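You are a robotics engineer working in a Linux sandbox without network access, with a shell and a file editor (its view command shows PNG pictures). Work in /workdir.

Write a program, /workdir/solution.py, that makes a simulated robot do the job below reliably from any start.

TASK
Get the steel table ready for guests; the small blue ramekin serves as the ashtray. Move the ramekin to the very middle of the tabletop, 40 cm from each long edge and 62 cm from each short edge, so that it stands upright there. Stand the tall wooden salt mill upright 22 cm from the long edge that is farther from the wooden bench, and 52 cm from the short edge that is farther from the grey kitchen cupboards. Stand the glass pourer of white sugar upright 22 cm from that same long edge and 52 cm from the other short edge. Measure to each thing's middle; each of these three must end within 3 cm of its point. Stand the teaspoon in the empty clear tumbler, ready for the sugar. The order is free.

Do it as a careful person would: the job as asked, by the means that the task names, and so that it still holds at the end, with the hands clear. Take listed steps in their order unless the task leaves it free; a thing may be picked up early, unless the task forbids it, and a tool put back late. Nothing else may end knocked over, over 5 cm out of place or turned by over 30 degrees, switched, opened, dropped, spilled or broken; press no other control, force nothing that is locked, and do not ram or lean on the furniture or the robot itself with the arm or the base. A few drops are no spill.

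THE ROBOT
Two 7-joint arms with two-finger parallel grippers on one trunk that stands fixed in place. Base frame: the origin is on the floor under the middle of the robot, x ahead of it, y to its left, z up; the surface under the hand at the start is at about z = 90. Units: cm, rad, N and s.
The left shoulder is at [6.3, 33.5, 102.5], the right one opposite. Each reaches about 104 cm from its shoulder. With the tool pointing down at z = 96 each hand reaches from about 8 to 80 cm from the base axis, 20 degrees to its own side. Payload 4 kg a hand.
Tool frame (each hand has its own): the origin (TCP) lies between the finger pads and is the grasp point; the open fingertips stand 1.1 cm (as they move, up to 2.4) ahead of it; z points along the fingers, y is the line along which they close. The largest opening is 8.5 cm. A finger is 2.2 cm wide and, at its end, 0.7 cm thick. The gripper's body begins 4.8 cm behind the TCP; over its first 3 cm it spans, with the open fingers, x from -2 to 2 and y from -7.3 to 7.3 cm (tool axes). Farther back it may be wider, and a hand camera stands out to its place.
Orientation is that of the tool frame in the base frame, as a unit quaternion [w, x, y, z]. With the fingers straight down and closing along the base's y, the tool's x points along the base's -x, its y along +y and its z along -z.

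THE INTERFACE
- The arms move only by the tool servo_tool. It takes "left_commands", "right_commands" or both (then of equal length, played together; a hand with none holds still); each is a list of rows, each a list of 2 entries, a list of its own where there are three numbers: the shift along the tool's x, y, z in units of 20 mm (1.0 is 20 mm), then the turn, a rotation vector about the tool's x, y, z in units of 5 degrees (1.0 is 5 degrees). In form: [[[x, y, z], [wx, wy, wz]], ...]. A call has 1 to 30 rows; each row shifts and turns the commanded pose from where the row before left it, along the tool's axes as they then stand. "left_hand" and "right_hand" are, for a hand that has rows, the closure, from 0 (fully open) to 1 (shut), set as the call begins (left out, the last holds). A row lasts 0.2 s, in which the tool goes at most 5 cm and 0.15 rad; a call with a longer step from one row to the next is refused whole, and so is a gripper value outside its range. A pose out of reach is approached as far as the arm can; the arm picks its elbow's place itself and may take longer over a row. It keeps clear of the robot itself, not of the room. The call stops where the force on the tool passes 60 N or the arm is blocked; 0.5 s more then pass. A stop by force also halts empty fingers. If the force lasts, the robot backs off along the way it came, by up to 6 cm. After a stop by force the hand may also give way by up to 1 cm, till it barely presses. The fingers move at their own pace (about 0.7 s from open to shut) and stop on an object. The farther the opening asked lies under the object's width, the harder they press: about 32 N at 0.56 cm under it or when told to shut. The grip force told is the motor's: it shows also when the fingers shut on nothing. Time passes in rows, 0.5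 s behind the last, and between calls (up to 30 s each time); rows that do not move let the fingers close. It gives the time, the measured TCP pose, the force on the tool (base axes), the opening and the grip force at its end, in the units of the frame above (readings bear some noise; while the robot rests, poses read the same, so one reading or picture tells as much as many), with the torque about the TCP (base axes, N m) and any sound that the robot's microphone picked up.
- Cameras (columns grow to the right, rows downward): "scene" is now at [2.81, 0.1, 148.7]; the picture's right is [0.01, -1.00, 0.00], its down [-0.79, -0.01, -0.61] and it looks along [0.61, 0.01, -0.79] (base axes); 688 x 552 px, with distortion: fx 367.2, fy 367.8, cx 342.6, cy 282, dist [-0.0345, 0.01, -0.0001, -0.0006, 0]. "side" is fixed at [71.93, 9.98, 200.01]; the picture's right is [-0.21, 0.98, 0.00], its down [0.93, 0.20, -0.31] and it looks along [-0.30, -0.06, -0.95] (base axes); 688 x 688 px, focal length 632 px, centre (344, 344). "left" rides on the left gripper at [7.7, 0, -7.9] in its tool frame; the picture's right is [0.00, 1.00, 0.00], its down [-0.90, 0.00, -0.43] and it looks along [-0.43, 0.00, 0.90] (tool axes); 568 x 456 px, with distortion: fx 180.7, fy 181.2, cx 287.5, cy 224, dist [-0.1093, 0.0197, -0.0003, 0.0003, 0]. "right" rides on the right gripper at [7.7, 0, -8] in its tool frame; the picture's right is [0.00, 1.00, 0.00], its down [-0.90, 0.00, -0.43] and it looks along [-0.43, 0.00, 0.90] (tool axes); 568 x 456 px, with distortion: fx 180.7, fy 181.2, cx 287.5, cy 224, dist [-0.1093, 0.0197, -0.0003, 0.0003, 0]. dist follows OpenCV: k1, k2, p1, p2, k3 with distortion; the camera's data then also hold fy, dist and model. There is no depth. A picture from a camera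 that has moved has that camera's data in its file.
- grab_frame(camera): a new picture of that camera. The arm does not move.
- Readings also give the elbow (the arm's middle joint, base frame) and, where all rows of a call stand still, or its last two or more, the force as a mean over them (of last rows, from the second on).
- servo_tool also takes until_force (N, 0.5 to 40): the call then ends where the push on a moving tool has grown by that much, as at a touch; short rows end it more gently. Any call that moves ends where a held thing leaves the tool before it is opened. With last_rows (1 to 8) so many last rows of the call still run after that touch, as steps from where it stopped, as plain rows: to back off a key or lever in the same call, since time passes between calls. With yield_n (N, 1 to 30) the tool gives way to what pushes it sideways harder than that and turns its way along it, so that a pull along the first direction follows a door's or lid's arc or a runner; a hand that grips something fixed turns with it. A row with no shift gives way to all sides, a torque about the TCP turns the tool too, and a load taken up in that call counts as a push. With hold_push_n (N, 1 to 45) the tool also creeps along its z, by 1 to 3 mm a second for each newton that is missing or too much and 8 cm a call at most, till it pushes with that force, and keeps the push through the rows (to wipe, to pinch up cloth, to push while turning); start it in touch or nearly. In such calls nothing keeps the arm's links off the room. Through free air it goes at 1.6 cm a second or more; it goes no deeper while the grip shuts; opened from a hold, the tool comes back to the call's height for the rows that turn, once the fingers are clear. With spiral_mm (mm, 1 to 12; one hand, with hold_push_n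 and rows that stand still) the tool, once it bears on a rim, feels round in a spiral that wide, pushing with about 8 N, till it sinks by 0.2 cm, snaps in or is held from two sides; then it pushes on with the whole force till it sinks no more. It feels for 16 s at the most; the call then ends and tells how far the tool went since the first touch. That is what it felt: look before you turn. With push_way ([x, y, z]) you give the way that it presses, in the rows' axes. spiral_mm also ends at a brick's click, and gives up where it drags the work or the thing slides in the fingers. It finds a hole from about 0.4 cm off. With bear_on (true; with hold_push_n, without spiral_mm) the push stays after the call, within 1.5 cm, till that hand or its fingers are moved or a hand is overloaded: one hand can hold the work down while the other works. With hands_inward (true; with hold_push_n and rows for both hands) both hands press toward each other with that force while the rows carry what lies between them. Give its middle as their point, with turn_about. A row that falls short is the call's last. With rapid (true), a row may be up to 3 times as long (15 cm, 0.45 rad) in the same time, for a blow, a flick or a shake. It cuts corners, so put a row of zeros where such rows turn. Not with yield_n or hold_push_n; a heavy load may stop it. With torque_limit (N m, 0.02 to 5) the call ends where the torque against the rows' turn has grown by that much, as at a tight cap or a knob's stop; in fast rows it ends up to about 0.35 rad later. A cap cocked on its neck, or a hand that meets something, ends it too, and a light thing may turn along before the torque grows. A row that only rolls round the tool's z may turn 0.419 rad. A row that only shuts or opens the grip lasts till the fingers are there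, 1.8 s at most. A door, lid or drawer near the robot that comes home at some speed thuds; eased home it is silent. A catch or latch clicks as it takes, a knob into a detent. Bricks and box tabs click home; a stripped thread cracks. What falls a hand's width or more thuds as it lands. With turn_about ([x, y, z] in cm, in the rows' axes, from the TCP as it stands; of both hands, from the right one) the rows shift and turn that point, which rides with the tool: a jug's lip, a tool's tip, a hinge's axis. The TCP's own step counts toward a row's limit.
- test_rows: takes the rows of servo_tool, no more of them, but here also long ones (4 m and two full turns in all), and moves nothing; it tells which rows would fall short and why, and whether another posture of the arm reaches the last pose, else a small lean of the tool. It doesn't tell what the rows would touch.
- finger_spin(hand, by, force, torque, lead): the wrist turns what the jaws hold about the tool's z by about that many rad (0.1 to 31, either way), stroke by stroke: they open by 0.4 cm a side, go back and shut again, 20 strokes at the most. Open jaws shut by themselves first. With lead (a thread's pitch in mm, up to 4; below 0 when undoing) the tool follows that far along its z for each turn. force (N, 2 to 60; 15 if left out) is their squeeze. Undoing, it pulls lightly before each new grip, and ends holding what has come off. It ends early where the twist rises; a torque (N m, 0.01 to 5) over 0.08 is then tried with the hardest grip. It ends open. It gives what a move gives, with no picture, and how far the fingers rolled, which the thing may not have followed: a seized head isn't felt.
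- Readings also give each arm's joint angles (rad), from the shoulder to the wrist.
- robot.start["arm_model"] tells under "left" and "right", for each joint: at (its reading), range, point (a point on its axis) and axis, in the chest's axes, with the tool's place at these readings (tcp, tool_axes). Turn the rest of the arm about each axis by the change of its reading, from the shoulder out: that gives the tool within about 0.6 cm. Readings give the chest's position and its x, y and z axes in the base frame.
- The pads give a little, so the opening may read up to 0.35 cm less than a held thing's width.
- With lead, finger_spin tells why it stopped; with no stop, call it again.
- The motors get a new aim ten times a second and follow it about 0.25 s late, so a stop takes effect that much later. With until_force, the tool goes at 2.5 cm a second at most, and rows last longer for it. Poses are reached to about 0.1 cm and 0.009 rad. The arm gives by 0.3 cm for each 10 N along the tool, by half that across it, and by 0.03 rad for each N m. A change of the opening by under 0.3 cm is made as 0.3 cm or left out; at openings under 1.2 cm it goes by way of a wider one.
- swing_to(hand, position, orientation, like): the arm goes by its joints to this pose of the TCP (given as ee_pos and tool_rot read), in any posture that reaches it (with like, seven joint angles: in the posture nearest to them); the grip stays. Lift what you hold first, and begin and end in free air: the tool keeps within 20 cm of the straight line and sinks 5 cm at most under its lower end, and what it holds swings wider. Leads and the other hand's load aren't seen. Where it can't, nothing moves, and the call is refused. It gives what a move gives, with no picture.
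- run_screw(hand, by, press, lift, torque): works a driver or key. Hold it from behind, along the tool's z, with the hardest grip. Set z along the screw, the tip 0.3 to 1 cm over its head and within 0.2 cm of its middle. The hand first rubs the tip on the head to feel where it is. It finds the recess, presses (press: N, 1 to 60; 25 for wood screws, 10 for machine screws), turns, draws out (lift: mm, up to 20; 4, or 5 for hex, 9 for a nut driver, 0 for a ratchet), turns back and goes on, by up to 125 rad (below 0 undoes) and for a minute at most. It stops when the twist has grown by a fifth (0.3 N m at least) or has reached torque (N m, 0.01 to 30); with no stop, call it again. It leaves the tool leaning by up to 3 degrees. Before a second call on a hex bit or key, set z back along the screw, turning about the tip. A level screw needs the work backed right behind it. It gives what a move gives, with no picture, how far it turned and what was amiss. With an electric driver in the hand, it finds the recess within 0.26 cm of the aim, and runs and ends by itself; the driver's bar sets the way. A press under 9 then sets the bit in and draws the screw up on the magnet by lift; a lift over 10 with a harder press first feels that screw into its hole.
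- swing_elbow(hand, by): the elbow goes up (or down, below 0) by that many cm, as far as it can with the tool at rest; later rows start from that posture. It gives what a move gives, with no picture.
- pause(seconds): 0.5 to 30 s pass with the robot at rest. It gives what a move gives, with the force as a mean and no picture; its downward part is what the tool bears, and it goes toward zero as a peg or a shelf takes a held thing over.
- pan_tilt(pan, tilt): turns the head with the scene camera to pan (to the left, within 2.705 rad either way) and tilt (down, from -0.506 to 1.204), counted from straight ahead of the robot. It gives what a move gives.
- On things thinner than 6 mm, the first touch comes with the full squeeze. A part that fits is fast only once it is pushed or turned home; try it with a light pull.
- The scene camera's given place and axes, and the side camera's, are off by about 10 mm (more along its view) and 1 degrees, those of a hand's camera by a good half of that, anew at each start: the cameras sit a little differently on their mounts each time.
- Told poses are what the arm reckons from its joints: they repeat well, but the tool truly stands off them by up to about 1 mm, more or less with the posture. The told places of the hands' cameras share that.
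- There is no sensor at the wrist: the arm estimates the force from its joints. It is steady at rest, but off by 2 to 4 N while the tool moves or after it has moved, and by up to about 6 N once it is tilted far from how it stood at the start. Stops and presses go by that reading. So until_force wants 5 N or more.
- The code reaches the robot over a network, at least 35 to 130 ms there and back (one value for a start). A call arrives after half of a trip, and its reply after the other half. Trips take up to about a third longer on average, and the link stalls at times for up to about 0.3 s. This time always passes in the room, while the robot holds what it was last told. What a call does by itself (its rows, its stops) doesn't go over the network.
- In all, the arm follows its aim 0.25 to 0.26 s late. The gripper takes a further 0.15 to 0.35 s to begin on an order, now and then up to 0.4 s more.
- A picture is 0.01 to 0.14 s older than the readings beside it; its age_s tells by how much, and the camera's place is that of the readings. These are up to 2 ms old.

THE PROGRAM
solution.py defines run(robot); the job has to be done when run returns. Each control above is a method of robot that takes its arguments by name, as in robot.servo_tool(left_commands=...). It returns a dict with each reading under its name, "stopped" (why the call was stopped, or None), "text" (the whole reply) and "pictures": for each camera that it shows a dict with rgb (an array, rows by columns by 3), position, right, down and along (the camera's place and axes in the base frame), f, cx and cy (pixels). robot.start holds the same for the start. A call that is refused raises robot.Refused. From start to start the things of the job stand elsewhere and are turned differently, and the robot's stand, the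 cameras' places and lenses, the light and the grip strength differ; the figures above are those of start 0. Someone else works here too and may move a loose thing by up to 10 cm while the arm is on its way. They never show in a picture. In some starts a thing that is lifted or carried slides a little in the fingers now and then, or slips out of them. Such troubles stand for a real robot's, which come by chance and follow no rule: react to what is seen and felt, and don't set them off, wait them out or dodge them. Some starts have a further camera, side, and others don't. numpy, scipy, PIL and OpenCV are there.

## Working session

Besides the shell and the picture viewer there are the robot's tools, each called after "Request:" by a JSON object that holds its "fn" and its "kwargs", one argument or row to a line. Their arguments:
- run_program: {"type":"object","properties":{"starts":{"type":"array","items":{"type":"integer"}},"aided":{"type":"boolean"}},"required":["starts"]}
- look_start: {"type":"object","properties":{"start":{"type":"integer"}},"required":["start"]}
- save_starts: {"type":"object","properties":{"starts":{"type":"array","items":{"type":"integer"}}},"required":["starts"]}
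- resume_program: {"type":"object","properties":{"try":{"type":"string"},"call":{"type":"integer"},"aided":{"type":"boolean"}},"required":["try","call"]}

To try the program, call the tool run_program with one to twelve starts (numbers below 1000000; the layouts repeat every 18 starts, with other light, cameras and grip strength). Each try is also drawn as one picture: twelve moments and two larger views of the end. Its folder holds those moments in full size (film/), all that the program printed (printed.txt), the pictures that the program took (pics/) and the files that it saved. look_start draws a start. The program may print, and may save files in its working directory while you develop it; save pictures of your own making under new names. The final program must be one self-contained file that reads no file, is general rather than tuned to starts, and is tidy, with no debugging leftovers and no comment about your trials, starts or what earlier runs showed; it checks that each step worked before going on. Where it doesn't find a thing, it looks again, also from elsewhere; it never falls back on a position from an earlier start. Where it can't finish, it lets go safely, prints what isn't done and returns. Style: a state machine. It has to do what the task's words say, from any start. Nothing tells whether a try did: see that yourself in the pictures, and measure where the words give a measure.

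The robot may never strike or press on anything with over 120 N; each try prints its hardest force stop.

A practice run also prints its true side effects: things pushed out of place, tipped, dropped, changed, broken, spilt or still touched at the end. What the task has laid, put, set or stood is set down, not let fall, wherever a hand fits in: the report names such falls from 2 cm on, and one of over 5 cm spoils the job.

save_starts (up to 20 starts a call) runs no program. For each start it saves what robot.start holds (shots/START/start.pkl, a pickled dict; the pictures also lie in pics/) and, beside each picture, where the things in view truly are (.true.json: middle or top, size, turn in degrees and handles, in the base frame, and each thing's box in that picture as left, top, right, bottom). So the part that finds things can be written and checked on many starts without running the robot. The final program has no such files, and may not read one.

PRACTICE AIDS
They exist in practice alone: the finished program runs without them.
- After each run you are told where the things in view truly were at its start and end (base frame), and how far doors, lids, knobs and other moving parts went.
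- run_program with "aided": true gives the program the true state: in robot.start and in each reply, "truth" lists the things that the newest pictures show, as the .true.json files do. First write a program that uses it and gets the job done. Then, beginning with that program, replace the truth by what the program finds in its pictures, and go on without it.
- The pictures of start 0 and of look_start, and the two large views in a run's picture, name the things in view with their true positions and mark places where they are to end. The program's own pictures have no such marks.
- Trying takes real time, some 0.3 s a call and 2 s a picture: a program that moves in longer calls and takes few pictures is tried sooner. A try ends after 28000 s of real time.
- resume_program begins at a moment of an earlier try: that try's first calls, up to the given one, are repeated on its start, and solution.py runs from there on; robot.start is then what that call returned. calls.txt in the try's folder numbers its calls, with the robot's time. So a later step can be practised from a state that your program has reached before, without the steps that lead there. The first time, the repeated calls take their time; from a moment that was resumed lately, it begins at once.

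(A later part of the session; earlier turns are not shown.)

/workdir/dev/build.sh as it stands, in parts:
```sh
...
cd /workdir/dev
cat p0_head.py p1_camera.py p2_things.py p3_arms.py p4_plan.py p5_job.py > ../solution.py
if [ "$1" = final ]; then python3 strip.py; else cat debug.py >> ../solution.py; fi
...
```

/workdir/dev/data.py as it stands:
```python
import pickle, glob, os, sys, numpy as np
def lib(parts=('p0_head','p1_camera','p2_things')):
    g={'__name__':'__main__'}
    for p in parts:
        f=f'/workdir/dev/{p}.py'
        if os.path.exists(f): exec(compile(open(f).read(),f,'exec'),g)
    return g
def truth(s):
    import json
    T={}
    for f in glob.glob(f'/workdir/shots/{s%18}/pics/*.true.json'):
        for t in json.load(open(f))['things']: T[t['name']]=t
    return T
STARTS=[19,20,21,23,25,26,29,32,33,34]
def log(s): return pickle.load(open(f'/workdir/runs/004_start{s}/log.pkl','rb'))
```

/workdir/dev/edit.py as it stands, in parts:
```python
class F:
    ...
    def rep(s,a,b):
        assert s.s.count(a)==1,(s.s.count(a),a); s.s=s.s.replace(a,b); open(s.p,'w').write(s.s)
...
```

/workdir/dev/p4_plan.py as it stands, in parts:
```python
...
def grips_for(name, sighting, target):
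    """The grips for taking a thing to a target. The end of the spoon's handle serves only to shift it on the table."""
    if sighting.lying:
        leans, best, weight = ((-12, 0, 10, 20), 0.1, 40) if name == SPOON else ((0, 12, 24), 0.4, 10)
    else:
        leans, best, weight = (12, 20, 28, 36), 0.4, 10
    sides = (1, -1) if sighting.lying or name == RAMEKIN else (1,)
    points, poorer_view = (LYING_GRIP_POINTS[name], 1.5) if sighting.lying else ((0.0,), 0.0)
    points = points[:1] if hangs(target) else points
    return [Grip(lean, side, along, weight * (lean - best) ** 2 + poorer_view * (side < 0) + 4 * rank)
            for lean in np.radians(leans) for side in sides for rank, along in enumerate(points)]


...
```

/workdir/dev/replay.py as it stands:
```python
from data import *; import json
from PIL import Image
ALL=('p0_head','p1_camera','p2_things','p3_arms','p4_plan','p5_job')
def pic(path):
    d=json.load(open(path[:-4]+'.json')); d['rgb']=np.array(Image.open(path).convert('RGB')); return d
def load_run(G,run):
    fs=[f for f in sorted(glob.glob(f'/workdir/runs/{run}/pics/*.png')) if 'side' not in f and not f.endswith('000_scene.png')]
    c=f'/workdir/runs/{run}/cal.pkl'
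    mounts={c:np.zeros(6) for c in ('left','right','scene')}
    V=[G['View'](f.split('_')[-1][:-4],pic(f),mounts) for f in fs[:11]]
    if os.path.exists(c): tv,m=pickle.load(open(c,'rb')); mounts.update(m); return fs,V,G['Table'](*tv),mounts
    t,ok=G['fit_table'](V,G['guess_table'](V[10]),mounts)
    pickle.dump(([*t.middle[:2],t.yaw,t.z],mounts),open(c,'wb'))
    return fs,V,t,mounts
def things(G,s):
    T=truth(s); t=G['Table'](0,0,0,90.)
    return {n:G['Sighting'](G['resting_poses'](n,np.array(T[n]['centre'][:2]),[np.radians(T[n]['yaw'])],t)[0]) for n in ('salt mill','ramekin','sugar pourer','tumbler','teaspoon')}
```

Request:
{"fn": "run_program", "kwargs": {
  "starts": [133,109,110,112,116,120]
}}

```text
start 133: the program ran to its end; ended at 185 s after 115 calls; force stops 0; side effects: none; picture: runs/028_start133/film.png
truly, at the start (base frame, cm): ramekin middle [46.0, 7.8, 92.3], turned 9.0 degrees; steel table top [65.0, -5.0, 90.0], turned -90.0 degrees; salt mill middle [43.9, -22.5, 99.0], turned -48.0 degrees; sugar pourer middle [35.4, 30.0, 96.7], turned 107.0 degrees; teaspoon middle [41.2, -3.6, 90.7], turned 0.0 degrees; tumbler middle [29.8, -33.6, 94.6], turned 167.0 degrees; basil sprig middle [56.2, 31.3, 99.7], turned -111.0 degrees; basil sprig middle [52.0, 37.6, 98.9], turned -85.0 degrees; serving spoon middle [68.1, 19.9, 95.5], turned -87.0 degrees; basil sprig middle [62.7, 34.4, 98.6], turned -92.0 degrees; flour bowl middle [68.5, 15.4, 94.0], turned -90.0 degrees; basil sprig middle [55.3, 40.4, 99.9], turned -103.0 degrees
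truly, at the end (base frame, cm): ramekin middle [46.0, 7.8, 92.3], turned 9.0 degrees; steel table top [65.0, -5.0, 90.0], turned -90.0 degrees; salt mill middle [43.9, -22.5, 99.0], turned -48.0 degrees; sugar pourer middle [35.4, 30.0, 96.7], turned 107.0 degrees; teaspoon middle [33.9, 16.4, 90.7], turned -1.0 degrees; tumbler middle [29.8, -33.6, 94.6], turned 167.0 degrees; basil sprig middle [55.3, 40.4, 99.9], turned -103.0 degrees; basil sprig middle [52.0, 37.6, 98.9], turned -85.0 degrees
20 1 from [41.4 -3.6 90.5 -0.   0. ] to [35.4 -3.6 90.5  0.   0. ]
The teaspoon slipped out of the fingers.
20 -1 from [41.2 -3.3 90.5 -0.   0. ] to [35.2 -3.3 90.5  0.   0. ]
10 1 from [34.5 -4.3 90.5 -0.2  0. ] to [34.5 16.7 90.5  0.   0. ]
The teaspoon slipped out of the fingers.

start 109: the program ran to its end; ended at 134 s after 74 calls; force stops 0; side effects: none; picture: runs/028_start109/film.png
truly, at the start (base frame, cm): ramekin middle [47.9, 13.3, 92.3], turned 89.0 degrees; steel table top [65.0, 5.0, 90.0], turned -90.0 degrees; salt mill middle [46.3, -9.6, 99.0], turned -44.0 degrees; sugar pourer middle [45.5, 25.0, 96.7], turned 80.0 degrees; teaspoon middle [32.6, 9.7, 90.7], turned 161.0 degrees; tumbler middle [47.9, -30.3, 94.6], turned 23.0 degrees; basil sprig middle [56.2, 41.3, 99.7], turned -111.0 degrees; basil sprig middle [52.0, 47.6, 98.9], turned -85.0 degrees; basil sprig middle [62.7, 44.4, 98.6], turned -92.0 degrees; basil sprig middle [55.3, 50.4, 99.9], turned -103.0 degrees; serving spoon middle [68.1, 29.9, 95.5], turned -87.0 degrees; flour bowl middle [68.5, 25.4, 94.0], turned -90.0 degrees
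truly, at the end (base frame, cm): ramekin middle [47.9, 13.3, 92.3], turned 89.0 degrees; steel table top [65.0, 5.0, 90.0], turned -90.0 degrees; salt mill middle [46.3, -9.6, 99.0], turned -44.0 degrees; sugar pourer middle [45.5, 25.0, 96.7], turned 80.0 degrees; teaspoon middle [34.9, 7.9, 90.7], turned 114.0 degrees; tumbler middle [47.9, -30.3, 94.6], turned 23.0 degrees; basil sprig middle [55.3, 50.4, 99.9], turned -103.0 degrees; basil sprig middle [52.0, 47.6, 98.9], turned -85.0 degrees; basil sprig middle [56.2, 41.3, 99.7], turned -111.0 degrees; basil sprig middle [62.3, 49.3, 99.5], turned -92.0 degrees
truly, parts that move: kitchen scale tare button slides from 0 (shut) to 2 (open) mm: -0 at the start, -0 to -0 on the way, -0 at the end
20 1 from [32.9  9.7 90.6  2.8  0. ] to [35.9  3.7 90.6  1.3  0. ]
The teaspoon slipped out of the fingers.
20 -1 no plan
10 1 from [34.2  7.7 90.6  1.9  0. ] to [ 34.2 -31.3  90.6   1.3   0. ]
The teaspoon slipped out of the fingers.

start 110: the program ran to its end; ended at 147 s after 84 calls; force stops 0; side effects: none; picture: runs/028_start110/film.png
truly, at the start (base frame, cm): ramekin middle [58.6, 5.8, 92.3], turned -49.0 degrees; steel table top [75.0, 0.0, 90.0], turned -90.0 degrees; salt mill middle [58.6, -14.0, 99.0], turned -2.0 degrees; sugar pourer middle [51.3, 36.8, 96.7], turned 175.0 degrees; teaspoon middle [39.8, 7.1, 90.7], turned 112.0 degrees; tumbler middle [51.5, -52.7, 94.6], turned -80.0 degrees; basil sprig middle [66.2, 36.3, 99.7], turned -111.0 degrees; basil sprig middle [62.0, 42.6, 98.9], turned -85.0 degrees
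truly, at the end (base frame, cm): ramekin middle [58.6, 5.8, 92.3], turned -49.0 degrees; steel table top [75.0, 0.0, 90.0], turned -90.0 degrees; salt mill middle [58.6, -14.0, 99.0], turned -2.0 degrees; sugar pourer middle [51.3, 36.8, 96.7], turned 175.0 degrees; teaspoon middle [46.3, -31.8, 90.7], turned 106.0 degrees; tumbler middle [51.5, -52.7, 94.6], turned -80.0 degrees
20 1 from [40.1  7.6 90.7  1.9  0. ] to [ 46.1 -31.4  90.7   1.8   0. ]
20 -1 no plan
10 1 from [ 47.  -31.4  90.7   1.9   0. ] to [ 50.  -34.4  90.7   1.8   0. ]
The teaspoon slipped out of the fingers.

start 112: the program ran to its end; ended at 177 s after 106 calls; force stops 0; side effects: none; picture: runs/028_start112/film.png
truly, at the start (base frame, cm): ramekin middle [48.8, 21.7, 92.3], turned -112.0 degrees; steel table top [70.0, 5.0, 90.0], turned -90.0 degrees; salt mill middle [57.7, -3.0, 99.0], turned -38.0 degrees; sugar pourer middle [38.5, 36.7, 96.7], turned -75.0 degrees; teaspoon middle [41.0, 1.2, 90.7], turned -66.0 degrees; tumbler middle [55.7, -40.4, 94.6], turned 117.0 degrees; basil sprig middle [61.2, 41.3, 99.7], turned -111.0 degrees; basil sprig middle [57.0, 47.6, 98.9], turned -85.0 degrees
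truly, at the end (base frame, cm): ramekin middle [48.8, 21.7, 92.3], turned -112.0 degrees; steel table top [70.0, 5.0, 90.0], turned -90.0 degrees; salt mill middle [57.7, -3.0, 99.0], turned -38.0 degrees; sugar pourer middle [38.5, 36.7, 96.7], turned -75.0 degrees; teaspoon middle [40.7, -16.5, 90.7], turned -63.0 degrees; tumbler middle [55.7, -40.4, 94.6], turned 117.0 degrees; basil sprig middle [57.0, 47.6, 98.9], turned -85.0 degrees; basil sprig middle [60.3, 50.4, 99.9], turned -103.0 degrees
20 1 from [41.4  1.5 90.7  5.2  0. ] to [ 41.4 -16.5  90.7  -1.    0. ]
20 -1 from [ 41.6 -15.6  90.7  -1.    0. ] to [ 41.6 -21.6  90.7   5.    0. ]
The teaspoon slipped out of the fingers.
10 1 from [ 41.4 -15.8  90.7   5.2   0. ] to [ 41.4 -24.8  90.7  -1.3   0. ]
The teaspoon slipped out of the fingers.

start 116: the program ran to its end; ended at 168 s after 106 calls; force stops 0; side effects: none; picture: runs/028_start116/film.png
truly, at the start (base frame, cm): ramekin middle [41.5, 24.6, 92.3], turned 129.0 degrees; steel table top [65.0, 5.0, 90.0], turned -90.0 degrees; salt mill middle [30.0, -20.7, 99.0], turned 74.0 degrees; sugar pourer middle [32.9, 37.9, 96.7], turned 141.0 degrees; teaspoon middle [48.5, 6.4, 90.7], turned -1.0 degrees; tumbler middle [34.0, -31.2, 94.6], turned -168.0 degrees; basil sprig middle [56.2, 41.3, 99.7], turned -111.0 degrees; basil sprig middle [52.0, 47.6, 98.9], turned -85.0 degrees; basil sprig middle [55.3, 50.4, 99.9], turned -103.0 degrees; basil sprig middle [62.7, 44.4, 98.6], turned -92.0 degrees; serving spoon middle [68.1, 29.9, 95.5], turned -87.0 degrees; wide glass middle [57.5, 46.6, 95.0], turned -90.0 degrees; flour bowl middle [68.5, 25.4, 94.0], turned -90.0 degrees; basil sprig middle [62.3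, 49.3, 99.5], turned -92.0 degrees; dough ball middle [70.0, -13.0, 91.7]
truly, at the end (base frame, cm): ramekin middle [41.5, 24.6, 92.3], turned 129.0 degrees; steel table top [65.0, 5.0, 90.0], turned -90.0 degrees; salt mill middle [30.0, -20.7, 99.0], turned 74.0 degrees; sugar pourer middle [32.9, 37.9, 96.7], turned 141.0 degrees; teaspoon middle [34.4, 3.4, 90.7], turned -29.0 degrees; tumbler middle [34.0, -31.2, 94.6], turned -168.0 degrees; basil sprig middle [55.3, 50.4, 99.9], turned -103.0 degrees; basil sprig middle [52.0, 47.6, 98.9], turned -85.0 degrees; basil sprig middle [56.2, 41.3, 99.7], turned -111.0 degrees; basil sprig middle [62.3, 49.3, 99.5], turned -92.0 degrees
truly, parts that move: kitchen scale tare button slides from 0 (shut) to 2 (open) mm: -0 at the start, -0 to -0 on the way, -0 at the end
20 1 from [49.1  6.6 90.6 -0.   0. ] to [34.1  6.6 90.6  0.   0. ]
20 -1 from [34.2  7.1 90.6  0.   0. ] to [34.2  1.1 90.6  0.   0. ]
10 1 from [34.5 12.4 90.6  0.1  0. ] to [34.5  3.4 90.6 -0.5  0. ]

start 120: the program ran to its end; ended at 90 s after 51 calls; force stops 0; side effects: none; picture: runs/028_start120/film.png
truly, at the start (base frame, cm): ramekin middle [37.2, 30.6, 92.3], turned -165.0 degrees; steel table top [70.0, 0.0, 90.0], turned -90.0 degrees; salt mill middle [43.8, -4.2, 99.0], turned 101.0 degrees; sugar pourer middle [48.7, 20.9, 96.7], turned -92.0 degrees; teaspoon middle [35.6, 8.8, 90.7], turned 166.0 degrees; tumbler middle [46.9, -41.9, 94.6], turned 167.0 degrees; basil sprig middle [61.2, 36.3, 99.7], turned -111.0 degrees; basil sprig middle [57.0, 42.6, 98.9], turned -85.0 degrees; basil sprig middle [60.3, 45.4, 99.9], turned -103.0 degrees; basil sprig middle [67.7, 39.4, 98.6],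 turned -92.0 degrees; wide glass middle [62.5, 41.6, 95.0], turned -90.0 degrees; serving spoon middle [73.1, 24.9, 95.5], turned -87.0 degrees; basil sprig middle [67.3, 44.3, 99.5], turned -92.0 degrees; flour bowl middle [73.5, 20.4, 94.0], turned -90.0 degrees
truly, at the end (base frame, cm): ramekin middle [37.2, 30.6, 92.3], turned -165.0 degrees; steel table top [70.0, 0.0, 90.0], turned -90.0 degrees; salt mill middle [43.8, -4.2, 99.0], turned 101.0 degrees; sugar pourer middle [48.7, 20.9, 96.7], turned -92.0 degrees; teaspoon middle [35.0, 6.3, 90.8], turned 122.0 degrees; tumbler middle [46.9, -41.9, 94.6], turned 167.0 degrees; basil sprig middle [60.3, 45.4, 99.9], turned -103.0 degrees; basil sprig middle [57.0, 42.6, 98.9], turned -85.0 degrees
20 1 from [36.   8.9 90.7  2.9  0. ] to [ 51.  -24.1  90.7  -1.8   0. ]
The teaspoon slipped out of the fingers.
20 -1 no plan
10 1 no plan
```

```bash
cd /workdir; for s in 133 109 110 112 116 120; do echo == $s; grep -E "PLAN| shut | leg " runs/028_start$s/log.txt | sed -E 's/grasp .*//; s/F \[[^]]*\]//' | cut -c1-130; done
```

```text
== 133
  19.2 #16 PLAN teaspoon left lean 20 side 1 cost 6.7 
  59.3 #29 shut | at [35.84 -3.42 92.63 -0.02  0.35]  w 0.92
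  60.9 #31 leg stopped in row 4 (left hand): the held thing left the tool; the commanded pose is now the measured one | at [35.77 
  76.6 #41 PLAN teaspoon left lean 20 side -1 cost 8.2 
 104.0 #54 shut | at [36.07 -3.11 92.64 -3.19 -0.35]  w 0.28
 105.5 #56 leg None | at [36.01 -3.02 94.46 -3.19 -0.35]  w 0.28
 107.6 #59 leg None | at [35.78 -3.28 96.74 -3.15 -0.35]  w 0.28
 109.9 #62 leg None | at [29.73 -3.24 96.6  -3.14 -0.35]  w 0.28
 111.7 #65 leg None | at [29.8  -3.31 95.94 -3.14 -0.35]  w 0.28
 135.5 #75 PLAN teaspoon right lean 10 side 1 cost 7.6 
 156.7 #88 shut | at [29.97 -3.22 92.56 -0.24  0.18]  w 0.87
 158.2 #90 leg None | at [29.99 -3.27 94.37 -0.24  0.18]  w 0.25
 160.8 #93 leg None | at [ 29.54  -3.33 100.61  -0.2    0.18]  w 0.25
 163.7 #96 leg None | at [ 29.54   6.68 100.53  -0.1    0.17]  w 0.25
 166.4 #99 leg None | at [ 29.55  16.65 100.68  -0.     0.17]  w 0.25
 168.9 #102 leg stopped in row 5 (right hand): the held thing left the tool; the commanded pose is now the measured one | at [29.4
== 109
  18.0 #16 PLAN teaspoon right lean 20 side 1 cost 14.2 
  64.0 #29 shut | at [37.43  7.82 92.64  2.84  0.35]  w 0.92
  65.5 #31 leg None | at [37.39  7.94 94.48  2.84  0.35]  w 0.92
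  67.3 #34 leg None | at [38.1   7.9  96.86  2.81  0.35]  w 0.89
  70.5 #37 leg stopped in row 12 (right hand): the held thing left the tool; the commanded pose is now the measured one | at [36.1
  88.5 #47 PLAN teaspoon right lean 10 side 1 cost 7.2 
 114.8 #60 shut | at [36.58  3.33 92.57  1.99  0.18]  w 0.89
 116.0 #62 leg stopped in row 4 (right hand): the held thing left the tool; the commanded pose is now the measured one | at [36.55
== 110
  18.6 #16 PLAN teaspoon right lean 20 side 1 cost 8.4 
  65.0 #29 shut | at [41.59  2.46 92.66  1.96  0.35]  w 0.89
  66.5 #31 leg None | at [41.58  2.48 94.51  1.97  0.35]  w 0.89
  68.4 #34 leg None | at [42.09  2.54 96.83  1.94  0.34]  w 0.89
  71.5 #37 leg None | at [ 43.81 -10.59  96.79   1.91   0.35]  w 0.89
  74.5 #40 leg None | at [ 45.64 -23.69  96.78   1.86   0.35]  w 0.89
  77.8 #43 leg None | at [ 47.55 -36.6   96.97   1.83   0.35]  w 0.89
  79.5 #46 leg None | at [ 47.51 -36.67  96.11   1.83   0.35]  w 0.89
 101.9 #57 PLAN teaspoon right lean 10 side 1 cost 4.4 
 127.9 #70 shut | at [ 47.7  -36.58  92.59   1.84   0.17]  w 0.92
 129.1 #72 leg stopped in row 4 (right hand): the held thing left the tool; the commanded pose is now the measured one | at [ 47.6
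== 112
  19.2 #16 PLAN teaspoon left lean 20 side 1 cost 7.0 
  61.8 #29 shut | at [38.93  5.85 92.67 -1.16  0.35]  w 0.93
  63.4 #31 leg None | at [38.91  5.91 94.5  -1.15  0.35]  w 0.9
  65.3 #34 leg None | at [39.13  6.41 96.88 -1.13  0.35]  w 0.93
  68.1 #37 leg None | at [38.86 -2.74 96.82 -1.09  0.35]  w 0.9
  71.1 #40 leg None | at [ 38.66 -11.83  96.89  -1.04   0.36]  w 0.9
  72.9 #43 leg None | at [ 38.74 -11.71  96.16  -1.04   0.35]  w 0.9
  92.4 #53 PLAN teaspoon right lean 20 side -1 cost 8.4 
 117.0 #66 shut | at [ 38.75 -11.41  92.67   2.1   -0.34]  w 0.93
 118.2 #68 leg stopped in row 3 (right hand): the held thing left the tool; the commanded pose is now the measured one | at [ 38.6
 137.1 #78 PLAN teaspoon left lean 10 side 1 cost 4.6 
 159.3 #91 shut | at [ 39.03 -11.99  92.6   -1.09   0.18]  w 0.9
 160.6 #93 leg stopped in row 4 (left hand): the held thing left the tool; the commanded pose is now the measured one | at [ 39.04
== 116
  18.0 #16 PLAN teaspoon left lean 20 side 1 cost 6.9 
  55.0 #28 shut | at [43.31  6.34 92.69 -0.02  0.35]  w 0.92
  56.4 #30 leg None | at [43.32  6.35 94.6  -0.02  0.35]  w 0.92
  58.1 #33 leg None | at [43.63  6.71 96.76 -0.01  0.35]  w 0.92
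  60.4 #36 leg None | at [36.15  6.49 96.82 -0.01  0.35]  w 0.92
  62.7 #39 leg None | at [28.67  6.58 96.76 -0.    0.35]  w 0.92
  64.2 #42 leg None | at [28.68  6.56 96.11  0.    0.35]  w 0.92
  80.7 #52 PLAN teaspoon left lean 20 side -1 cost 8.2 
 117.1 #69 PLAN teaspoon right lean 10 side 1 cost 5.0 
 142.7 #82 shut | at [29.06 12.05 92.59  0.05  0.18]  w 0.92
 144.1 #84 leg None | at [29.14 11.94 94.44  0.05  0.18]  w 0.92
 145.8 #87 leg None | at [29.44 12.08 96.76  0.08  0.17]  w 0.92
 148.7 #90 leg None | at [30.17  5.92 96.67 -0.53  0.17]  w 0.92
 150.1 #93 leg None | at [30.05  5.91 96.02 -0.52  0.17]  w 0.92
== 120
  18.0 #16 PLAN teaspoon right lean 20 side 1 cost 44.3 
  63.6 #30 shut | at [40.84  7.61 92.67  2.94  0.35]  w 0.94
  65.0 #32 leg None | at [40.8   7.58 94.56  2.94  0.35]  w 0.94
  67.5 #35 leg None | at [ 41.28   7.63 105.32   2.9    0.35]  w 0.94
  69.3 #38 leg stopped in row 5 (right hand): the held thing left the tool; the commanded pose is now the measured one | at [ 43.1
```

```bash
cd /workdir/dev; python3 - <<'EOF'
from edit import F
f=F('p4_plan.py')
f.rep("weight * (lean - best) ** 2 + poorer_view * (side < 0) + 4 * rank)","weight * ((lean - best) ** 2 + 0.4 * rank) + poorer_view * (side < 0))")
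EOF
./build.sh final; export OMP_NUM_THREADS=1; (python3 t_plan.py "range(90,99)" > /tmp/p1.txt 2>&1 &); python3 t_plan.py "range(99,108)" > /tmp/p2.txt 2>&1; sleep 15; cat /tmp/p1.txt /tmp/p2.txt; ONLY="[(90,21),(91,26),(92,4),(99,17),(102,25),(105,12),(106,0)]" python3 t_drop.py "range(90,108)"; diff ../solution.py final_v4.py
```

```text
long lines: [] lines 1669
90 tea r10/1 up19 c13 | ram r20/1 up3 c12 | sal r20/1 up3 c1 | sug l20/1 up3 c2  13
91 tea r0/1 up19 c10 | ram r20/1 up3 c13 | sal r20/1 up3 c2 | sug l28/1 up3 c9  10
92 tea r10/1 up19 c11 | ram r28/1 up3 c16 | sal r20/1 up3 c1 | sug l28/1 up3 c4  8
93 ram r28/1 up3 c22 | sal r20/1 up3 c7 | tea r0/-1 up19 c14 | sug r20/1 up3 c2  16
94 tea r10/1 up19 c7 | ram l20/1 up4 c12 | sal l20/1 up4 c2 | sug l20/1 up4 c2  9
95 ram l28/1 up3 c16 | sug l20/1 up3 c8 | tea r10/1 up19 c9 | sal l28/1 up3 c2  34
96 tea r10/1 up19 c8 | ram r20/1 up3 c19 | sal r20/1 up3 c1 | sug l20/1 up3 c6  25
97 tea r10/1 up19 c17 | ram r12/1 up3 c12 | sal r20/1 up3 c1 | sug l20/1 up3 c3  17
98 tea r10/1 up19 c11 | ram l12/1 up3 c11 | sal l20/1 up3 c9 | sug l20/1 up3 c2  15
99 tea r10/1 up19 c11 | ram r12/1 up3 c16 | sal r20/1 up3 c1 | sug l20/1 up3 c2  10
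100 tea r10/1 up19 c9 | ram r20/1 up4 c15 | sal l20/1 up4 c3 | sug l28/1 up4 c4  9
101 ram r28/-1 up7 c54 | sal l20/1 up3 c1 | tea r10/1 up19 c14 | sug r20/1 up3 c2  51
102 sug r36/1 up3 c4 | ram r28/1 up3 c17 | sal l20/1 up3 c1 | tea r0/1 up19 c10  83
103 tea r10/1 up19 c12 | ram l12/-1 up3 c15 | sal l20/1 up3 c1 | sug r28/1 up3 c5  9
104 tea r0/-1 up19 c12 | ram r20/1 up3 c12 | sal r20/1 up3 c1 | sug l20/1 up3 c9  12
105 tea r10/1 up19 c8 | ram r28/-1 up3 c14 | sal r20/1 up3 c6 | sug l28/1 up3 c7  9
106 ram r20/1 up3 c16 | sal r20/1 up3 c9 | tea r0/1 up19 c8 | sug l20/1 up3 c2  29
107 tea r0/1 up19 c11 | ram r28/1 up3 c12 | sal r20/1 up3 c3 | sug l20/1 up3 c19  40
90 21 [-31.1 -33.5] -104 tum [ 1.3 -5. ] tea[4.6,20,1,c44] tea[1.7,10,1,c12]  8
91 26 [-25.4 -34.5] -134 tum [-4.7  6.9]  STUCK 4
92 4 [-29.4 -53.5] 102 tum [-0.2 -5.5] tea[4.6,20,-1,c54] tea[1.7,10,1,c8]  6
99 17 [-25.8 -32.5] 146 tum [-1.2  8. ] tea[4.6,20,-1,c40] tea[1.7,10,-1,c10]  7
102 25 [-22.6 -34.8] 173 tum [-0.3  7.1] tea[4.6,20,-1,c39] tea[1.7,10,-1,c10]  7
105 12 [-20.1 -24.5] 18 tum [-1.7 -8.6] tea[4.6,10,1,c57] tea[1.7,10,1,c9]  8
106 0 [-24.1 -26.9] 169 tum [-1.   5.7] tea[4.6,20,-1,c60] tea[1.7,10,1,c7]  8
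277c277
<     Updates `mounts`; returns the table and whether at least three of its edges confirm it."""
---
>     Updates `mounts`; returns the table and whether the edges confirm it."""
304c304
<     on_edge = np.concatenate([points for points, _, _ in found])
---
>     on_edge = np.concatenate([points for points, _, _ in found])[np.abs(misses(state, found)) < 1]
306c306
<     return table, sorted(support)[1] >= 80
---
>     return table, sorted(support)[1] >= 20 and min(support) >= 5
833c833
< LYING_GRIP_POINTS = {MILL: (2.5, -0.5, 5.5, -3.5), POURER: (2.0, -0.5, 4.0), SPOON: (1.7, 4.6)}  # up from the middle
---
> LYING_GRIP_POINTS = {MILL: (2.5, -0.5, 5.5, -3.5), POURER: (2.0, -0.5, 4.0), SPOON: (1.7,)}  # up from the middle
836c836
< HELD_WIDTHS = {MILL: (3.5, 5.9), POURER: (4.5, 7.1), RAMEKIN: (0.3, 1.6), SPOON: (0.1, 1.6)}
---
> HELD_WIDTHS = {MILL: (3.5, 5.9), POURER: (4.5, 7.1), RAMEKIN: (0.3, 1.6), SPOON: (0.3, 1.6)}
895,896c895
< def grips_for(name, sighting, target):
<     """The grips for taking a thing to a target. The end of the spoon's handle serves only to shift it on the table."""
---
> def grips_for(name, sighting):
903,904c902
<     points = points[:1] if hangs(target) else points
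<     return [Grip(lean, side, along, weight * ((lean - best) ** 2 + 0.4 * rank) + poorer_view * (side < 0))
---
>     return [Grip(lean, side, along, weight * (lean - best) ** 2 + poorer_view * (side < 0) + 4 * rank)
1102c1100
<         for arm, grip in itertools.product(self.arms, grips_for(name, sighting, targets[0]) if len(targets) else []):
---
>         for arm, grip in itertools.product(self.arms if len(targets) else [], grips_for(name, sighting)):
```

```bash
cd /workdir/dev; cp ../solution.py final_v5.py; mkdir -p v5; cp p[0-5]_*.py v5/
cat > t_wrong.py <<'EOF'
from replay import *
G=lib(('p0_head','p1_camera'))
for run in ('025_start133','024_start122'):
    fs=[f for f in sorted(glob.glob(f'/workdir/runs/{run}/pics/*.png')) if 'side' not in f and not f.endswith('000_scene.png')]
    tr=np.array(truth(int(run.split('start')[1])%18)['steel table']['top'])
    for d in ((0,8),(0,-8),(0,18),(0,-18),(10,0),(-10,0),(15,15)):
        mounts={c:np.zeros(6) for c in ('left','right','scene')}
        V=[G['View'](f.split('_')[-1][:-4],pic(f),mounts) for f in fs[:11]]
        t,ok=G['fit_table'](V,G['Table'](*(tr[:2]+d),0,90.),mounts)
        print(run,d,ok,np.round(t.middle-tr,1),flush=True)
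EOF
OMP_NUM_THREADS=1 python3 t_wrong.py
```

```text
025_start133 (0, 8) True [ 0.   0.4 -0.2]
025_start133 (0, -8) False [ 0.  -5.7 -0.2]
025_start133 (0, 18) False [-0.  13.8 -0.2]
025_start133 (0, -18) False [  0.1 -20.1  -0.2]
025_start133 (10, 0) True [ 8. -0.  0.]
025_start133 (-10, 0) True [-0.   0.4 -0.2]
025_start133 (15, 15) False [12.3 13.   0. ]
024_start122 (0, 8) True [ 0.1 -0.1 -0.1]
024_start122 (0, -8) True [ 0.2 -0.1 -0.1]
024_start122 (0, 18) False [ 0.1 11.2 -0.2]
024_start122 (0, -18) False [  0.1 -19.2  -0.2]
024_start122 (10, 0) True [ 5.  -0.1 -0. ]
024_start122 (-10, 0) False [-9.4 -0.1 -0. ]
024_start122 (15, 15) False [ 9.5 10.7 -0. ]
```

Request:
{"fn": "run_program", "kwargs": {
  "starts": [144,145,146,147,148,149,150,151,152,153,154,155]
}}

```text
start 144: the program ran to its end; ended at 319 s after 211 calls; force stops 0; side effects: none; picture: runs/029_start144/film.png
truly, at the start (base frame, cm): ramekin middle [52.1, 0.4, 92.3], turned -163.0 degrees; steel table top [70.0, 0.0, 90.0], turned -90.0 degrees; salt mill middle [54.5, -23.0, 99.0], turned -91.0 degrees; sugar pourer middle [38.0, 43.1, 96.7], turned -113.0 degrees; teaspoon middle [39.3, 6.2, 90.7], turned -51.0 degrees; tumbler middle [33.9, -33.3, 94.6], turned 171.0 degrees; basil sprig middle [61.2, 36.3, 99.7], turned -111.0 degrees; basil sprig middle [57.0, 42.6, 98.9], turned -85.0 degrees; basil sprig middle [60.3, 45.4, 99.9], turned -103.0 degrees; basil sprig middle [67.7, 39.4, 98.6], turned -92.0 degrees
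truly, at the end (base frame, cm): ramekin middle [70.1, 0.7, 92.3], turned -156.0 degrees; steel table top [70.0, 0.0, 90.0], turned -90.0 degrees; salt mill middle [52.1, 10.4, 99.0], turned -91.0 degrees; sugar pourer middle [51.7, -9.5, 96.7], turned -116.0 degrees; teaspoon middle [34.5, -32.1, 96.7], turned -103.0 degrees; tumbler middle [33.9, -33.3, 94.6], turned 171.0 degrees; basil sprig middle [60.3, 45.4, 99.9], turned -103.0 degrees; basil sprig middle [57.0, 42.6, 98.9], turned -85.0 degrees
truly, parts that move: kitchen scale tare button slides from 0 (shut) to 2 (open) mm: -0 at the start, -0 to -0 on the way, -0 at the end
The teaspoon slipped out of the fingers.
The table is ready.

start 145: the program ran to its end; ended at 258 s after 166 calls; force stops 0; side effects: none; picture: runs/029_start145/film.png
truly, at the start (base frame, cm): ramekin middle [47.9, 13.3, 92.3], turned 89.0 degrees; steel table top [65.0, 5.0, 90.0], turned -90.0 degrees; salt mill middle [46.3, -9.6, 99.0], turned -44.0 degrees; sugar pourer middle [45.5, 25.0, 96.7], turned 80.0 degrees; teaspoon middle [32.6, 9.7, 90.7], turned 161.0 degrees; tumbler middle [47.9, -30.3, 94.6], turned 23.0 degrees; basil sprig middle [56.2, 41.3, 99.7], turned -111.0 degrees; basil sprig middle [52.0, 47.6, 98.9], turned -85.0 degrees; basil sprig middle [62.7, 44.4, 98.6], turned -92.0 degrees; basil sprig middle [55.3, 50.4, 99.9], turned -103.0 degrees; serving spoon middle [68.1, 29.9, 95.5], turned -87.0 degrees; flour bowl middle [68.5, 25.4, 94.0], turned -90.0 degrees; wide glass middle [57.5, 46.6, 95.0], turned -90.0 degrees; basil sprig middle [62.3, 49.3, 99.5], turned -92.0 degrees; dough ball middle [70.0, -13.0, 91.7]
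truly, at the end (base frame, cm): ramekin middle [65.0, 5.5, 92.3], turned 62.0 degrees; steel table top [65.0, 5.0, 90.0], turned -90.0 degrees; salt mill middle [47.2, 15.2, 99.0], turned -43.0 degrees; sugar pourer middle [47.1, -4.7, 96.7], turned 80.0 degrees; teaspoon middle [48.7, -31.3, 96.7], turned 129.0 degrees; tumbler middle [47.9, -30.3, 94.6], turned 23.0 degrees; basil sprig middle [55.3, 50.4, 99.9], turned -103.0 degrees; basil sprig middle [52.0, 47.6, 98.9], turned -85.0 degrees; basil sprig middle [56.2, 41.3, 99.7], turned -111.0 degrees; basil sprig middle [62.3, 49.3, 99.5], turned -92.0 degrees
truly, parts that move: kitchen scale tare button slides from 0 (shut) to 2 (open) mm: -0 at the start, -0 to -0 on the way, -0 at the end
The table is ready.

start 146: the program ran to its end; ended at 244 s after 166 calls; force stops 0; side effects: none; picture: runs/029_start146/film.png
truly, at the start (base frame, cm): ramekin middle [58.6, 5.8, 92.3], turned -49.0 degrees; steel table top [75.0, 0.0, 90.0], turned -90.0 degrees; salt mill middle [58.6, -14.0, 99.0], turned -2.0 degrees; sugar pourer middle [51.3, 36.8, 96.7], turned 175.0 degrees; teaspoon middle [39.8, 7.1, 90.7], turned 112.0 degrees; tumbler middle [51.5, -52.7, 94.6], turned -80.0 degrees; basil sprig middle [66.2, 36.3, 99.7], turned -111.0 degrees; basil sprig middle [62.0, 42.6, 98.9], turned -85.0 degrees
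truly, at the end (base frame, cm): ramekin middle [75.2, 0.7, 92.3], turned -59.0 degrees; steel table top [75.0, 0.0, 90.0], turned -90.0 degrees; salt mill middle [57.5, 10.7, 99.0], turned 0.0 degrees; sugar pourer middle [57.1, -9.7, 96.7], turned 175.0 degrees; teaspoon middle [51.9, -54.0, 96.7], turned 99.0 degrees; tumbler middle [51.5, -52.7, 94.6], turned -80.0 degrees
truly, parts that move: kitchen scale tare button slides from 0 (shut) to 2 (open) mm: -0 at the start, -0 to -0 on the way, -0 at the end
The table is ready.

start 147: the program ran to its end; ended at 265 s after 171 calls; force stops 0; side effects: none; picture: runs/029_start147/film.png
truly, at the start (base frame, cm): ramekin middle [58.4, 6.6, 92.3], turned -50.0 degrees; steel table top [75.0, -5.0, 90.0], turned -90.0 degrees; salt mill middle [59.2, -13.8, 99.0], turned -144.0 degrees; sugar pourer middle [40.1, 19.1, 96.7], turned 151.0 degrees; teaspoon middle [59.5, -5.5, 90.7], turned 169.0 degrees; tumbler middle [43.9, -56.1, 94.6], turned 66.0 degrees; basil sprig middle [66.2, 31.3, 99.7], turned -111.0 degrees; basil sprig middle [62.0, 37.6, 98.9], turned -85.0 degrees
truly, at the end (base frame, cm): ramekin middle [75.3, -4.4, 92.3], turned -16.0 degrees; steel table top [75.0, -5.0, 90.0], turned -90.0 degrees; salt mill middle [57.2, 5.5, 99.0], turned -144.0 degrees; sugar pourer middle [57.2, -14.6, 96.7], turned 152.0 degrees; teaspoon middle [45.1, -55.7, 96.7], turned -149.0 degrees; tumbler middle [43.9, -56.1, 94.6], turned 66.0 degrees
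truly, parts that move: kitchen scale tare button slides from 0 (shut) to 2 (open) mm: -0 at the start, -0 to -0 on the way, -0 at the end
The table is ready.

start 148: the program ran to its end; ended at 245 s after 167 calls; force stops 0; side effects: none; picture: runs/029_start148/film.png
truly, at the start (base frame, cm): ramekin middle [48.8, 21.7, 92.3], turned -112.0 degrees; steel table top [70.0, 5.0, 90.0], turned -90.0 degrees; salt mill middle [57.7, -3.0, 99.0], turned -38.0 degrees; sugar pourer middle [38.5, 36.7, 96.7], turned -75.0 degrees; teaspoon middle [41.0, 1.2, 90.7], turned -65.0 degrees; tumbler middle [55.7, -40.4, 94.6], turned 117.0 degrees; basil sprig middle [61.2, 41.3, 99.7], turned -111.0 degrees; basil sprig middle [57.0, 47.6, 98.9], turned -85.0 degrees
truly, at the end (base frame, cm): ramekin middle [70.4, 5.6, 92.3], turned -105.0 degrees; steel table top [70.0, 5.0, 90.0], turned -90.0 degrees; salt mill middle [52.1, 15.1, 99.0], turned -38.0 degrees; sugar pourer middle [52.1, -4.9, 96.7], turned -75.0 degrees; teaspoon middle [56.2, -39.2, 96.7], turned -110.0 degrees; tumbler middle [55.7, -40.3, 94.6], turned 117.0 degrees; basil sprig middle [57.0, 47.6, 98.9], turned -85.0 degrees; basil sprig middle [60.3, 50.4, 99.9], turned -103.0 degrees
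truly, parts that move: kitchen scale tare button slides from 0 (shut) to 2 (open) mm: -0 at the start, -0 to -0 on the way, -0 at the end
The table is ready.

start 149: the program ran to its end; ended at 276 s after 175 calls; force stops 0; side effects: none; picture: runs/029_start149/film.png
truly, at the start (base frame, cm): ramekin middle [44.7, 42.7, 92.3], turned 16.0 degrees; steel table top [75.0, 5.0, 90.0], turned -90.0 degrees; salt mill middle [42.6, -25.8, 99.0], turned -152.0 degrees; sugar pourer middle [59.3, 25.4, 96.7], turned 155.0 degrees; teaspoon middle [44.7, -11.7, 90.7], turned -51.0 degrees; tumbler middle [61.7, -15.5, 94.6], turned 93.0 degrees; basil sprig middle [66.2, 41.3, 99.7], turned -111.0 degrees; basil sprig middle [62.0, 47.6, 98.9], turned -85.0 degrees
truly, at the end (base frame, cm): ramekin middle [75.5, 5.7, 92.3], turned 9.0 degrees; steel table top [75.0, 5.0, 90.0], turned -90.0 degrees; salt mill middle [57.3, 15.2, 99.0], turned -152.0 degrees; sugar pourer middle [57.1, -4.7, 96.7], turned 141.0 degrees; teaspoon middle [61.6, -14.2, 96.7], turned -93.0 degrees; tumbler middle [61.7, -15.5, 94.6], turned 93.0 degrees; basil sprig middle [62.0, 47.6, 98.9], turned -85.0 degrees
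truly, parts that move: kitchen scale tare button slides from 0 (shut) to 2 (open) mm: -0 at the start, -0 to -0 on the way, -0 at the end
The table is ready.

start 150: the program ran to its end; ended at 295 s after 202 calls; force stops 0; side effects: none; picture: runs/029_start150/film.png
truly, at the start (base frame, cm): ramekin middle [35.8, 22.6, 92.3], turned 101.0 degrees; steel table top [70.0, 0.0, 90.0], turned -90.0 degrees; salt mill middle [36.0, -31.7, 99.0], turned 42.0 degrees; sugar pourer middle [49.6, 20.0, 96.7], turned -178.0 degrees; teaspoon middle [35.8, 7.6, 90.7], turned -51.0 degrees; tumbler middle [56.7, -41.6, 94.6], turned -14.0 degrees; basil sprig middle [61.2, 36.3, 99.7], turned -111.0 degrees; basil sprig middle [57.0, 42.6, 98.9], turned -85.0 degrees; dough ball middle [74.3, -31.3, 91.8]; dough ball middle [75.0, -18.0, 91.7]
truly, at the end (base frame, cm): ramekin middle [70.0, 0.8, 92.3], turned 111.0 degrees; steel table top [70.0, 0.0, 90.0], turned -90.0 degrees; salt mill middle [52.1, 10.4, 99.0], turned 47.0 degrees; sugar pourer middle [52.2, -9.8, 96.7], turned -178.0 degrees; teaspoon middle [56.8, -40.2, 96.7], turned -109.0 degrees; tumbler middle [56.7, -41.6, 94.6], turned -14.0 degrees; basil sprig middle [60.3, 45.4, 99.9], turned -103.0 degrees; basil sprig middle [57.0, 42.6, 98.9], turned -85.0 degrees
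truly, parts that move: kitchen scale tare button slides from 0 (shut) to 2 (open) mm: -0 at the start, -0 to -0 on the way, -0 at the end
The table is ready.

start 151: the program ran to its end; ended at 305 s after 200 calls; force stops 0; side effects: none; picture: runs/029_start151/film.png
truly, at the start (base frame, cm): ramekin middle [46.0, 7.8, 92.3], turned 9.0 degrees; steel table top [65.0, -5.0, 90.0], turned -90.0 degrees; salt mill middle [43.9, -22.5, 99.0], turned -48.0 degrees; sugar pourer middle [35.4, 30.0, 96.7], turned 107.0 degrees; teaspoon middle [41.2, -3.6, 90.7], turned 0.0 degrees; tumbler middle [29.8, -33.6, 94.6], turned 167.0 degrees; basil sprig middle [56.2, 31.3, 99.7], turned -111.0 degrees; basil sprig middle [52.0, 37.6, 98.9], turned -85.0 degrees; basil sprig middle [62.7, 34.4, 98.6], turned -92.0 degrees; basil sprig middle [55.3, 40.4, 99.9], turned -103.0 degrees; serving spoon middle [68.1, 19.9, 95.5], turned -87.0 degrees; dough ball middle [70.0, -23.0, 91.7]; flour bowl middle [68.5, 15.4, 94.0], turned -90.0 degrees; dough ball middle [69.3, -36.3, 91.8]; wide glass middle [57.5, 36.6, 95.0], turned -90.0 degrees; basil sprig middle [62.3, 39.4, 99.5], turned -91.0 degrees
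truly, at the end (base frame, cm): ramekin middle [65.0, -4.4, 92.3], turned 13.0 degrees; steel table top [65.0, -5.0, 90.0], turned -90.0 degrees; salt mill middle [47.1, 5.4, 99.0], turned -48.0 degrees; sugar pourer middle [47.2, -15.0, 96.7], turned 110.0 degrees; teaspoon middle [30.0, -34.9, 96.7], turned 103.0 degrees; tumbler middle [29.8, -33.6, 94.6], turned 167.0 degrees; basil sprig middle [55.3, 40.4, 99.9], turned -103.0 degrees; basil sprig middle [52.0, 37.6, 98.9], turned -85.0 degrees
truly, parts that move: kitchen scale tare button slides from 0 (shut) to 2 (open) mm: -0 at the start, -0 to -0 on the way, -0 at the end
The table is ready.

start 152: the program ran to its end; ended at 328 s after 233 calls; force stops 0; side effects: none; picture: runs/029_start152/film.png
truly, at the start (base frame, cm): ramekin middle [41.5, 24.6, 92.3], turned 129.0 degrees; steel table top [65.0, 5.0, 90.0], turned -90.0 degrees; salt mill middle [30.0, -20.7, 99.0], turned 74.0 degrees; sugar pourer middle [32.9, 37.9, 96.7], turned 141.0 degrees; teaspoon middle [48.5, 6.4, 90.7], turned -1.0 degrees; tumbler middle [34.0, -31.2, 94.6], turned -168.0 degrees; basil sprig middle [56.2, 41.3, 99.7], turned -111.0 degrees; basil sprig middle [52.0, 47.6, 98.9], turned -85.0 degrees; flour bowl middle [68.5, 25.4, 94.0], turned -90.0 degrees; dough ball middle [70.0, -13.0, 91.7]; serving spoon middle [68.1, 29.9, 95.5], turned -87.0 degrees; basil sprig middle [62.7, 44.4, 98.6], turned -92.0 degrees
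truly, at the end (base frame, cm): ramekin middle [65.1, 5.5, 92.3], turned 115.0 degrees; steel table top [65.0, 5.0, 90.0], turned -90.0 degrees; salt mill middle [47.1, 15.1, 99.0], turned 74.0 degrees; sugar pourer middle [46.4, -4.7, 96.7], turned 107.0 degrees; teaspoon middle [34.5, -30.0, 96.7], turned -106.0 degrees; tumbler middle [34.0, -31.2, 94.6], turned -168.0 degrees; basil sprig middle [55.3, 50.4, 99.9], turned -103.0 degrees; basil sprig middle [52.0, 47.6, 98.9], turned -85.0 degrees; basil sprig middle [56.2, 41.3, 99.7], turned -111.0 degrees; basil sprig middle [62.3, 49.3, 99.5], turned -92.0 degrees
truly, parts that move: kitchen scale tare button slides from 0 (shut) to 2 (open) mm: -0 at the start, -0 to -0 on the way, -0 at the end
The teaspoon slipped out of the fingers.
The sugar pourer slipped out of the fingers.
The table is ready.

start 153: the program ran to its end; ended at 260 s after 178 calls; force stops 0; side effects: none; picture: runs/029_start153/film.png
truly, at the start (base frame, cm): ramekin middle [39.6, 18.1, 92.3], turned -26.0 degrees; steel table top [70.0, -5.0, 90.0], turned -90.0 degrees; salt mill middle [53.5, -14.7, 99.0], turned -67.0 degrees; sugar pourer middle [41.7, 32.1, 96.7], turned -177.0 degrees; teaspoon middle [35.2, -1.3, 90.7], turned 38.0 degrees; tumbler middle [40.7, -44.4, 94.6], turned -75.0 degrees; basil sprig middle [61.2, 31.3, 99.7], turned -111.0 degrees; basil sprig middle [57.0, 37.6, 98.9], turned -85.0 degrees; basil sprig middle [60.3, 40.4, 99.9], turned -103.0 degrees; basil sprig middle [67.7, 34.4, 98.6], turned -92.0 degrees; wide glass middle [62.5, 36.6, 95.0], turned -90.0 degrees; serving spoon middle [73.1, 19.9, 95.5], turned -87.0 degrees
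truly, at the end (base frame, cm): ramekin middle [70.3, -4.3, 92.3], turned -36.0 degrees; steel table top [70.0, -5.0, 90.0], turned -90.0 degrees; salt mill middle [52.0, 5.3, 99.0], turned -67.0 degrees; sugar pourer middle [52.0, -14.7, 96.7], turned -178.0 degrees; teaspoon middle [40.9, -45.7, 96.7], turned 103.0 degrees; tumbler middle [40.7, -44.4, 94.6], turned -75.0 degrees; basil sprig middle [60.3, 40.4, 99.9], turned -103.0 degrees
truly, parts that move: kitchen scale tare button slides from 0 (shut) to 2 (open) mm: -0 at the start, -0 to -0 on the way, -0 at the end
The table is ready.

start 154: the program ran to its end; ended at 306 s after 189 calls; force stops 0; side effects: none; picture: runs/029_start154/film.png
truly, at the start (base frame, cm): ramekin middle [50.7, 17.9, 92.3], turned -146.0 degrees; steel table top [70.0, 0.0, 90.0], turned -90.0 degrees; salt mill middle [33.1, -8.6, 99.0], turned -158.0 degrees; sugar pourer middle [46.3, 39.1, 96.7], turned 161.0 degrees; teaspoon middle [47.7, 0.4, 90.7], turned 159.0 degrees; tumbler middle [52.1, -45.9, 94.6], turned 19.0 degrees; basil sprig middle [61.2, 36.3, 99.7], turned -111.0 degrees; basil sprig middle [57.0, 42.6, 98.9], turned -85.0 degrees; basil sprig middle [60.3, 45.4, 99.9], turned -103.0 degrees; basil sprig middle [67.7, 39.4, 98.6], turned -92.0 degrees
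truly, at the end (base frame, cm): ramekin middle [70.2, 0.7, 92.3], turned -138.0 degrees; steel table top [70.0, 0.0, 90.0], turned -90.0 degrees; salt mill middle [52.2, 10.1, 99.0], turned -158.0 degrees; sugar pourer middle [52.4, -9.9, 96.7], turned 160.0 degrees; teaspoon middle [53.0, -45.0, 96.7], turned -120.0 degrees; tumbler middle [52.1, -45.9, 94.6], turned 19.0 degrees; basil sprig middle [60.3, 45.4, 99.9], turned -103.0 degrees; basil sprig middle [57.0, 42.6, 98.9], turned -85.0 degrees
truly, parts that move: kitchen scale tare button slides from 0 (shut) to 2 (open) mm: -0 at the start, -0 to -0 on the way, -0 at the end
The table is ready.

start 155: the program ran to its end; ended at 331 s after 200 calls; force stops 0; side effects: none; picture: runs/029_start155/film.png
truly, at the start (base frame, cm): ramekin middle [37.9, 11.3, 92.3], turned 113.0 degrees; steel table top [65.0, -5.0, 90.0], turned -90.0 degrees; salt mill middle [37.9, -17.2, 99.0], turned 10.0 degrees; sugar pourer middle [32.6, 26.8, 96.7], turned -89.0 degrees; teaspoon middle [27.2, -3.7, 90.7], turned 94.0 degrees; tumbler middle [35.4, -44.4, 94.6], turned -109.0 degrees; basil sprig middle [56.2, 31.3, 99.7], turned -111.0 degrees; basil sprig middle [52.0, 37.6, 98.9], turned -85.0 degrees; basil sprig middle [62.7, 34.4, 98.6], turned -92.0 degrees; basil sprig middle [55.3, 40.4, 99.9], turned -103.0 degrees; serving spoon middle [68.1, 19.9, 95.5], turned -87.0 degrees; flour bowl middle [68.5, 15.4, 94.0], turned -90.0 degrees; wide glass middle [57.5, 36.6, 95.0], turned -90.0 degrees; basil sprig middle [62.3, 39.4, 99.5], turned -91.0 degrees
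truly, at the end (base frame, cm): ramekin middle [65.2, -4.2, 92.3], turned 120.0 degrees; steel table top [65.0, -5.0, 90.0], turned -90.0 degrees; salt mill middle [46.9, 5.4, 99.0], turned 10.0 degrees; sugar pourer middle [47.0, -14.6, 96.7], turned -89.0 degrees; teaspoon middle [35.7, -45.7, 96.7], turned 88.0 degrees; tumbler middle [35.4, -44.4, 94.6], turned -109.0 degrees; basil sprig middle [55.3, 40.4, 99.9], turned -103.0 degrees; basil sprig middle [52.0, 37.6, 98.9], turned -85.0 degrees
truly, parts that move: kitchen scale tare button slides from 0 (shut) to 2 (open) mm: -0 at the start, -0 to -0 on the way, -0 at the end
The table is ready.
```

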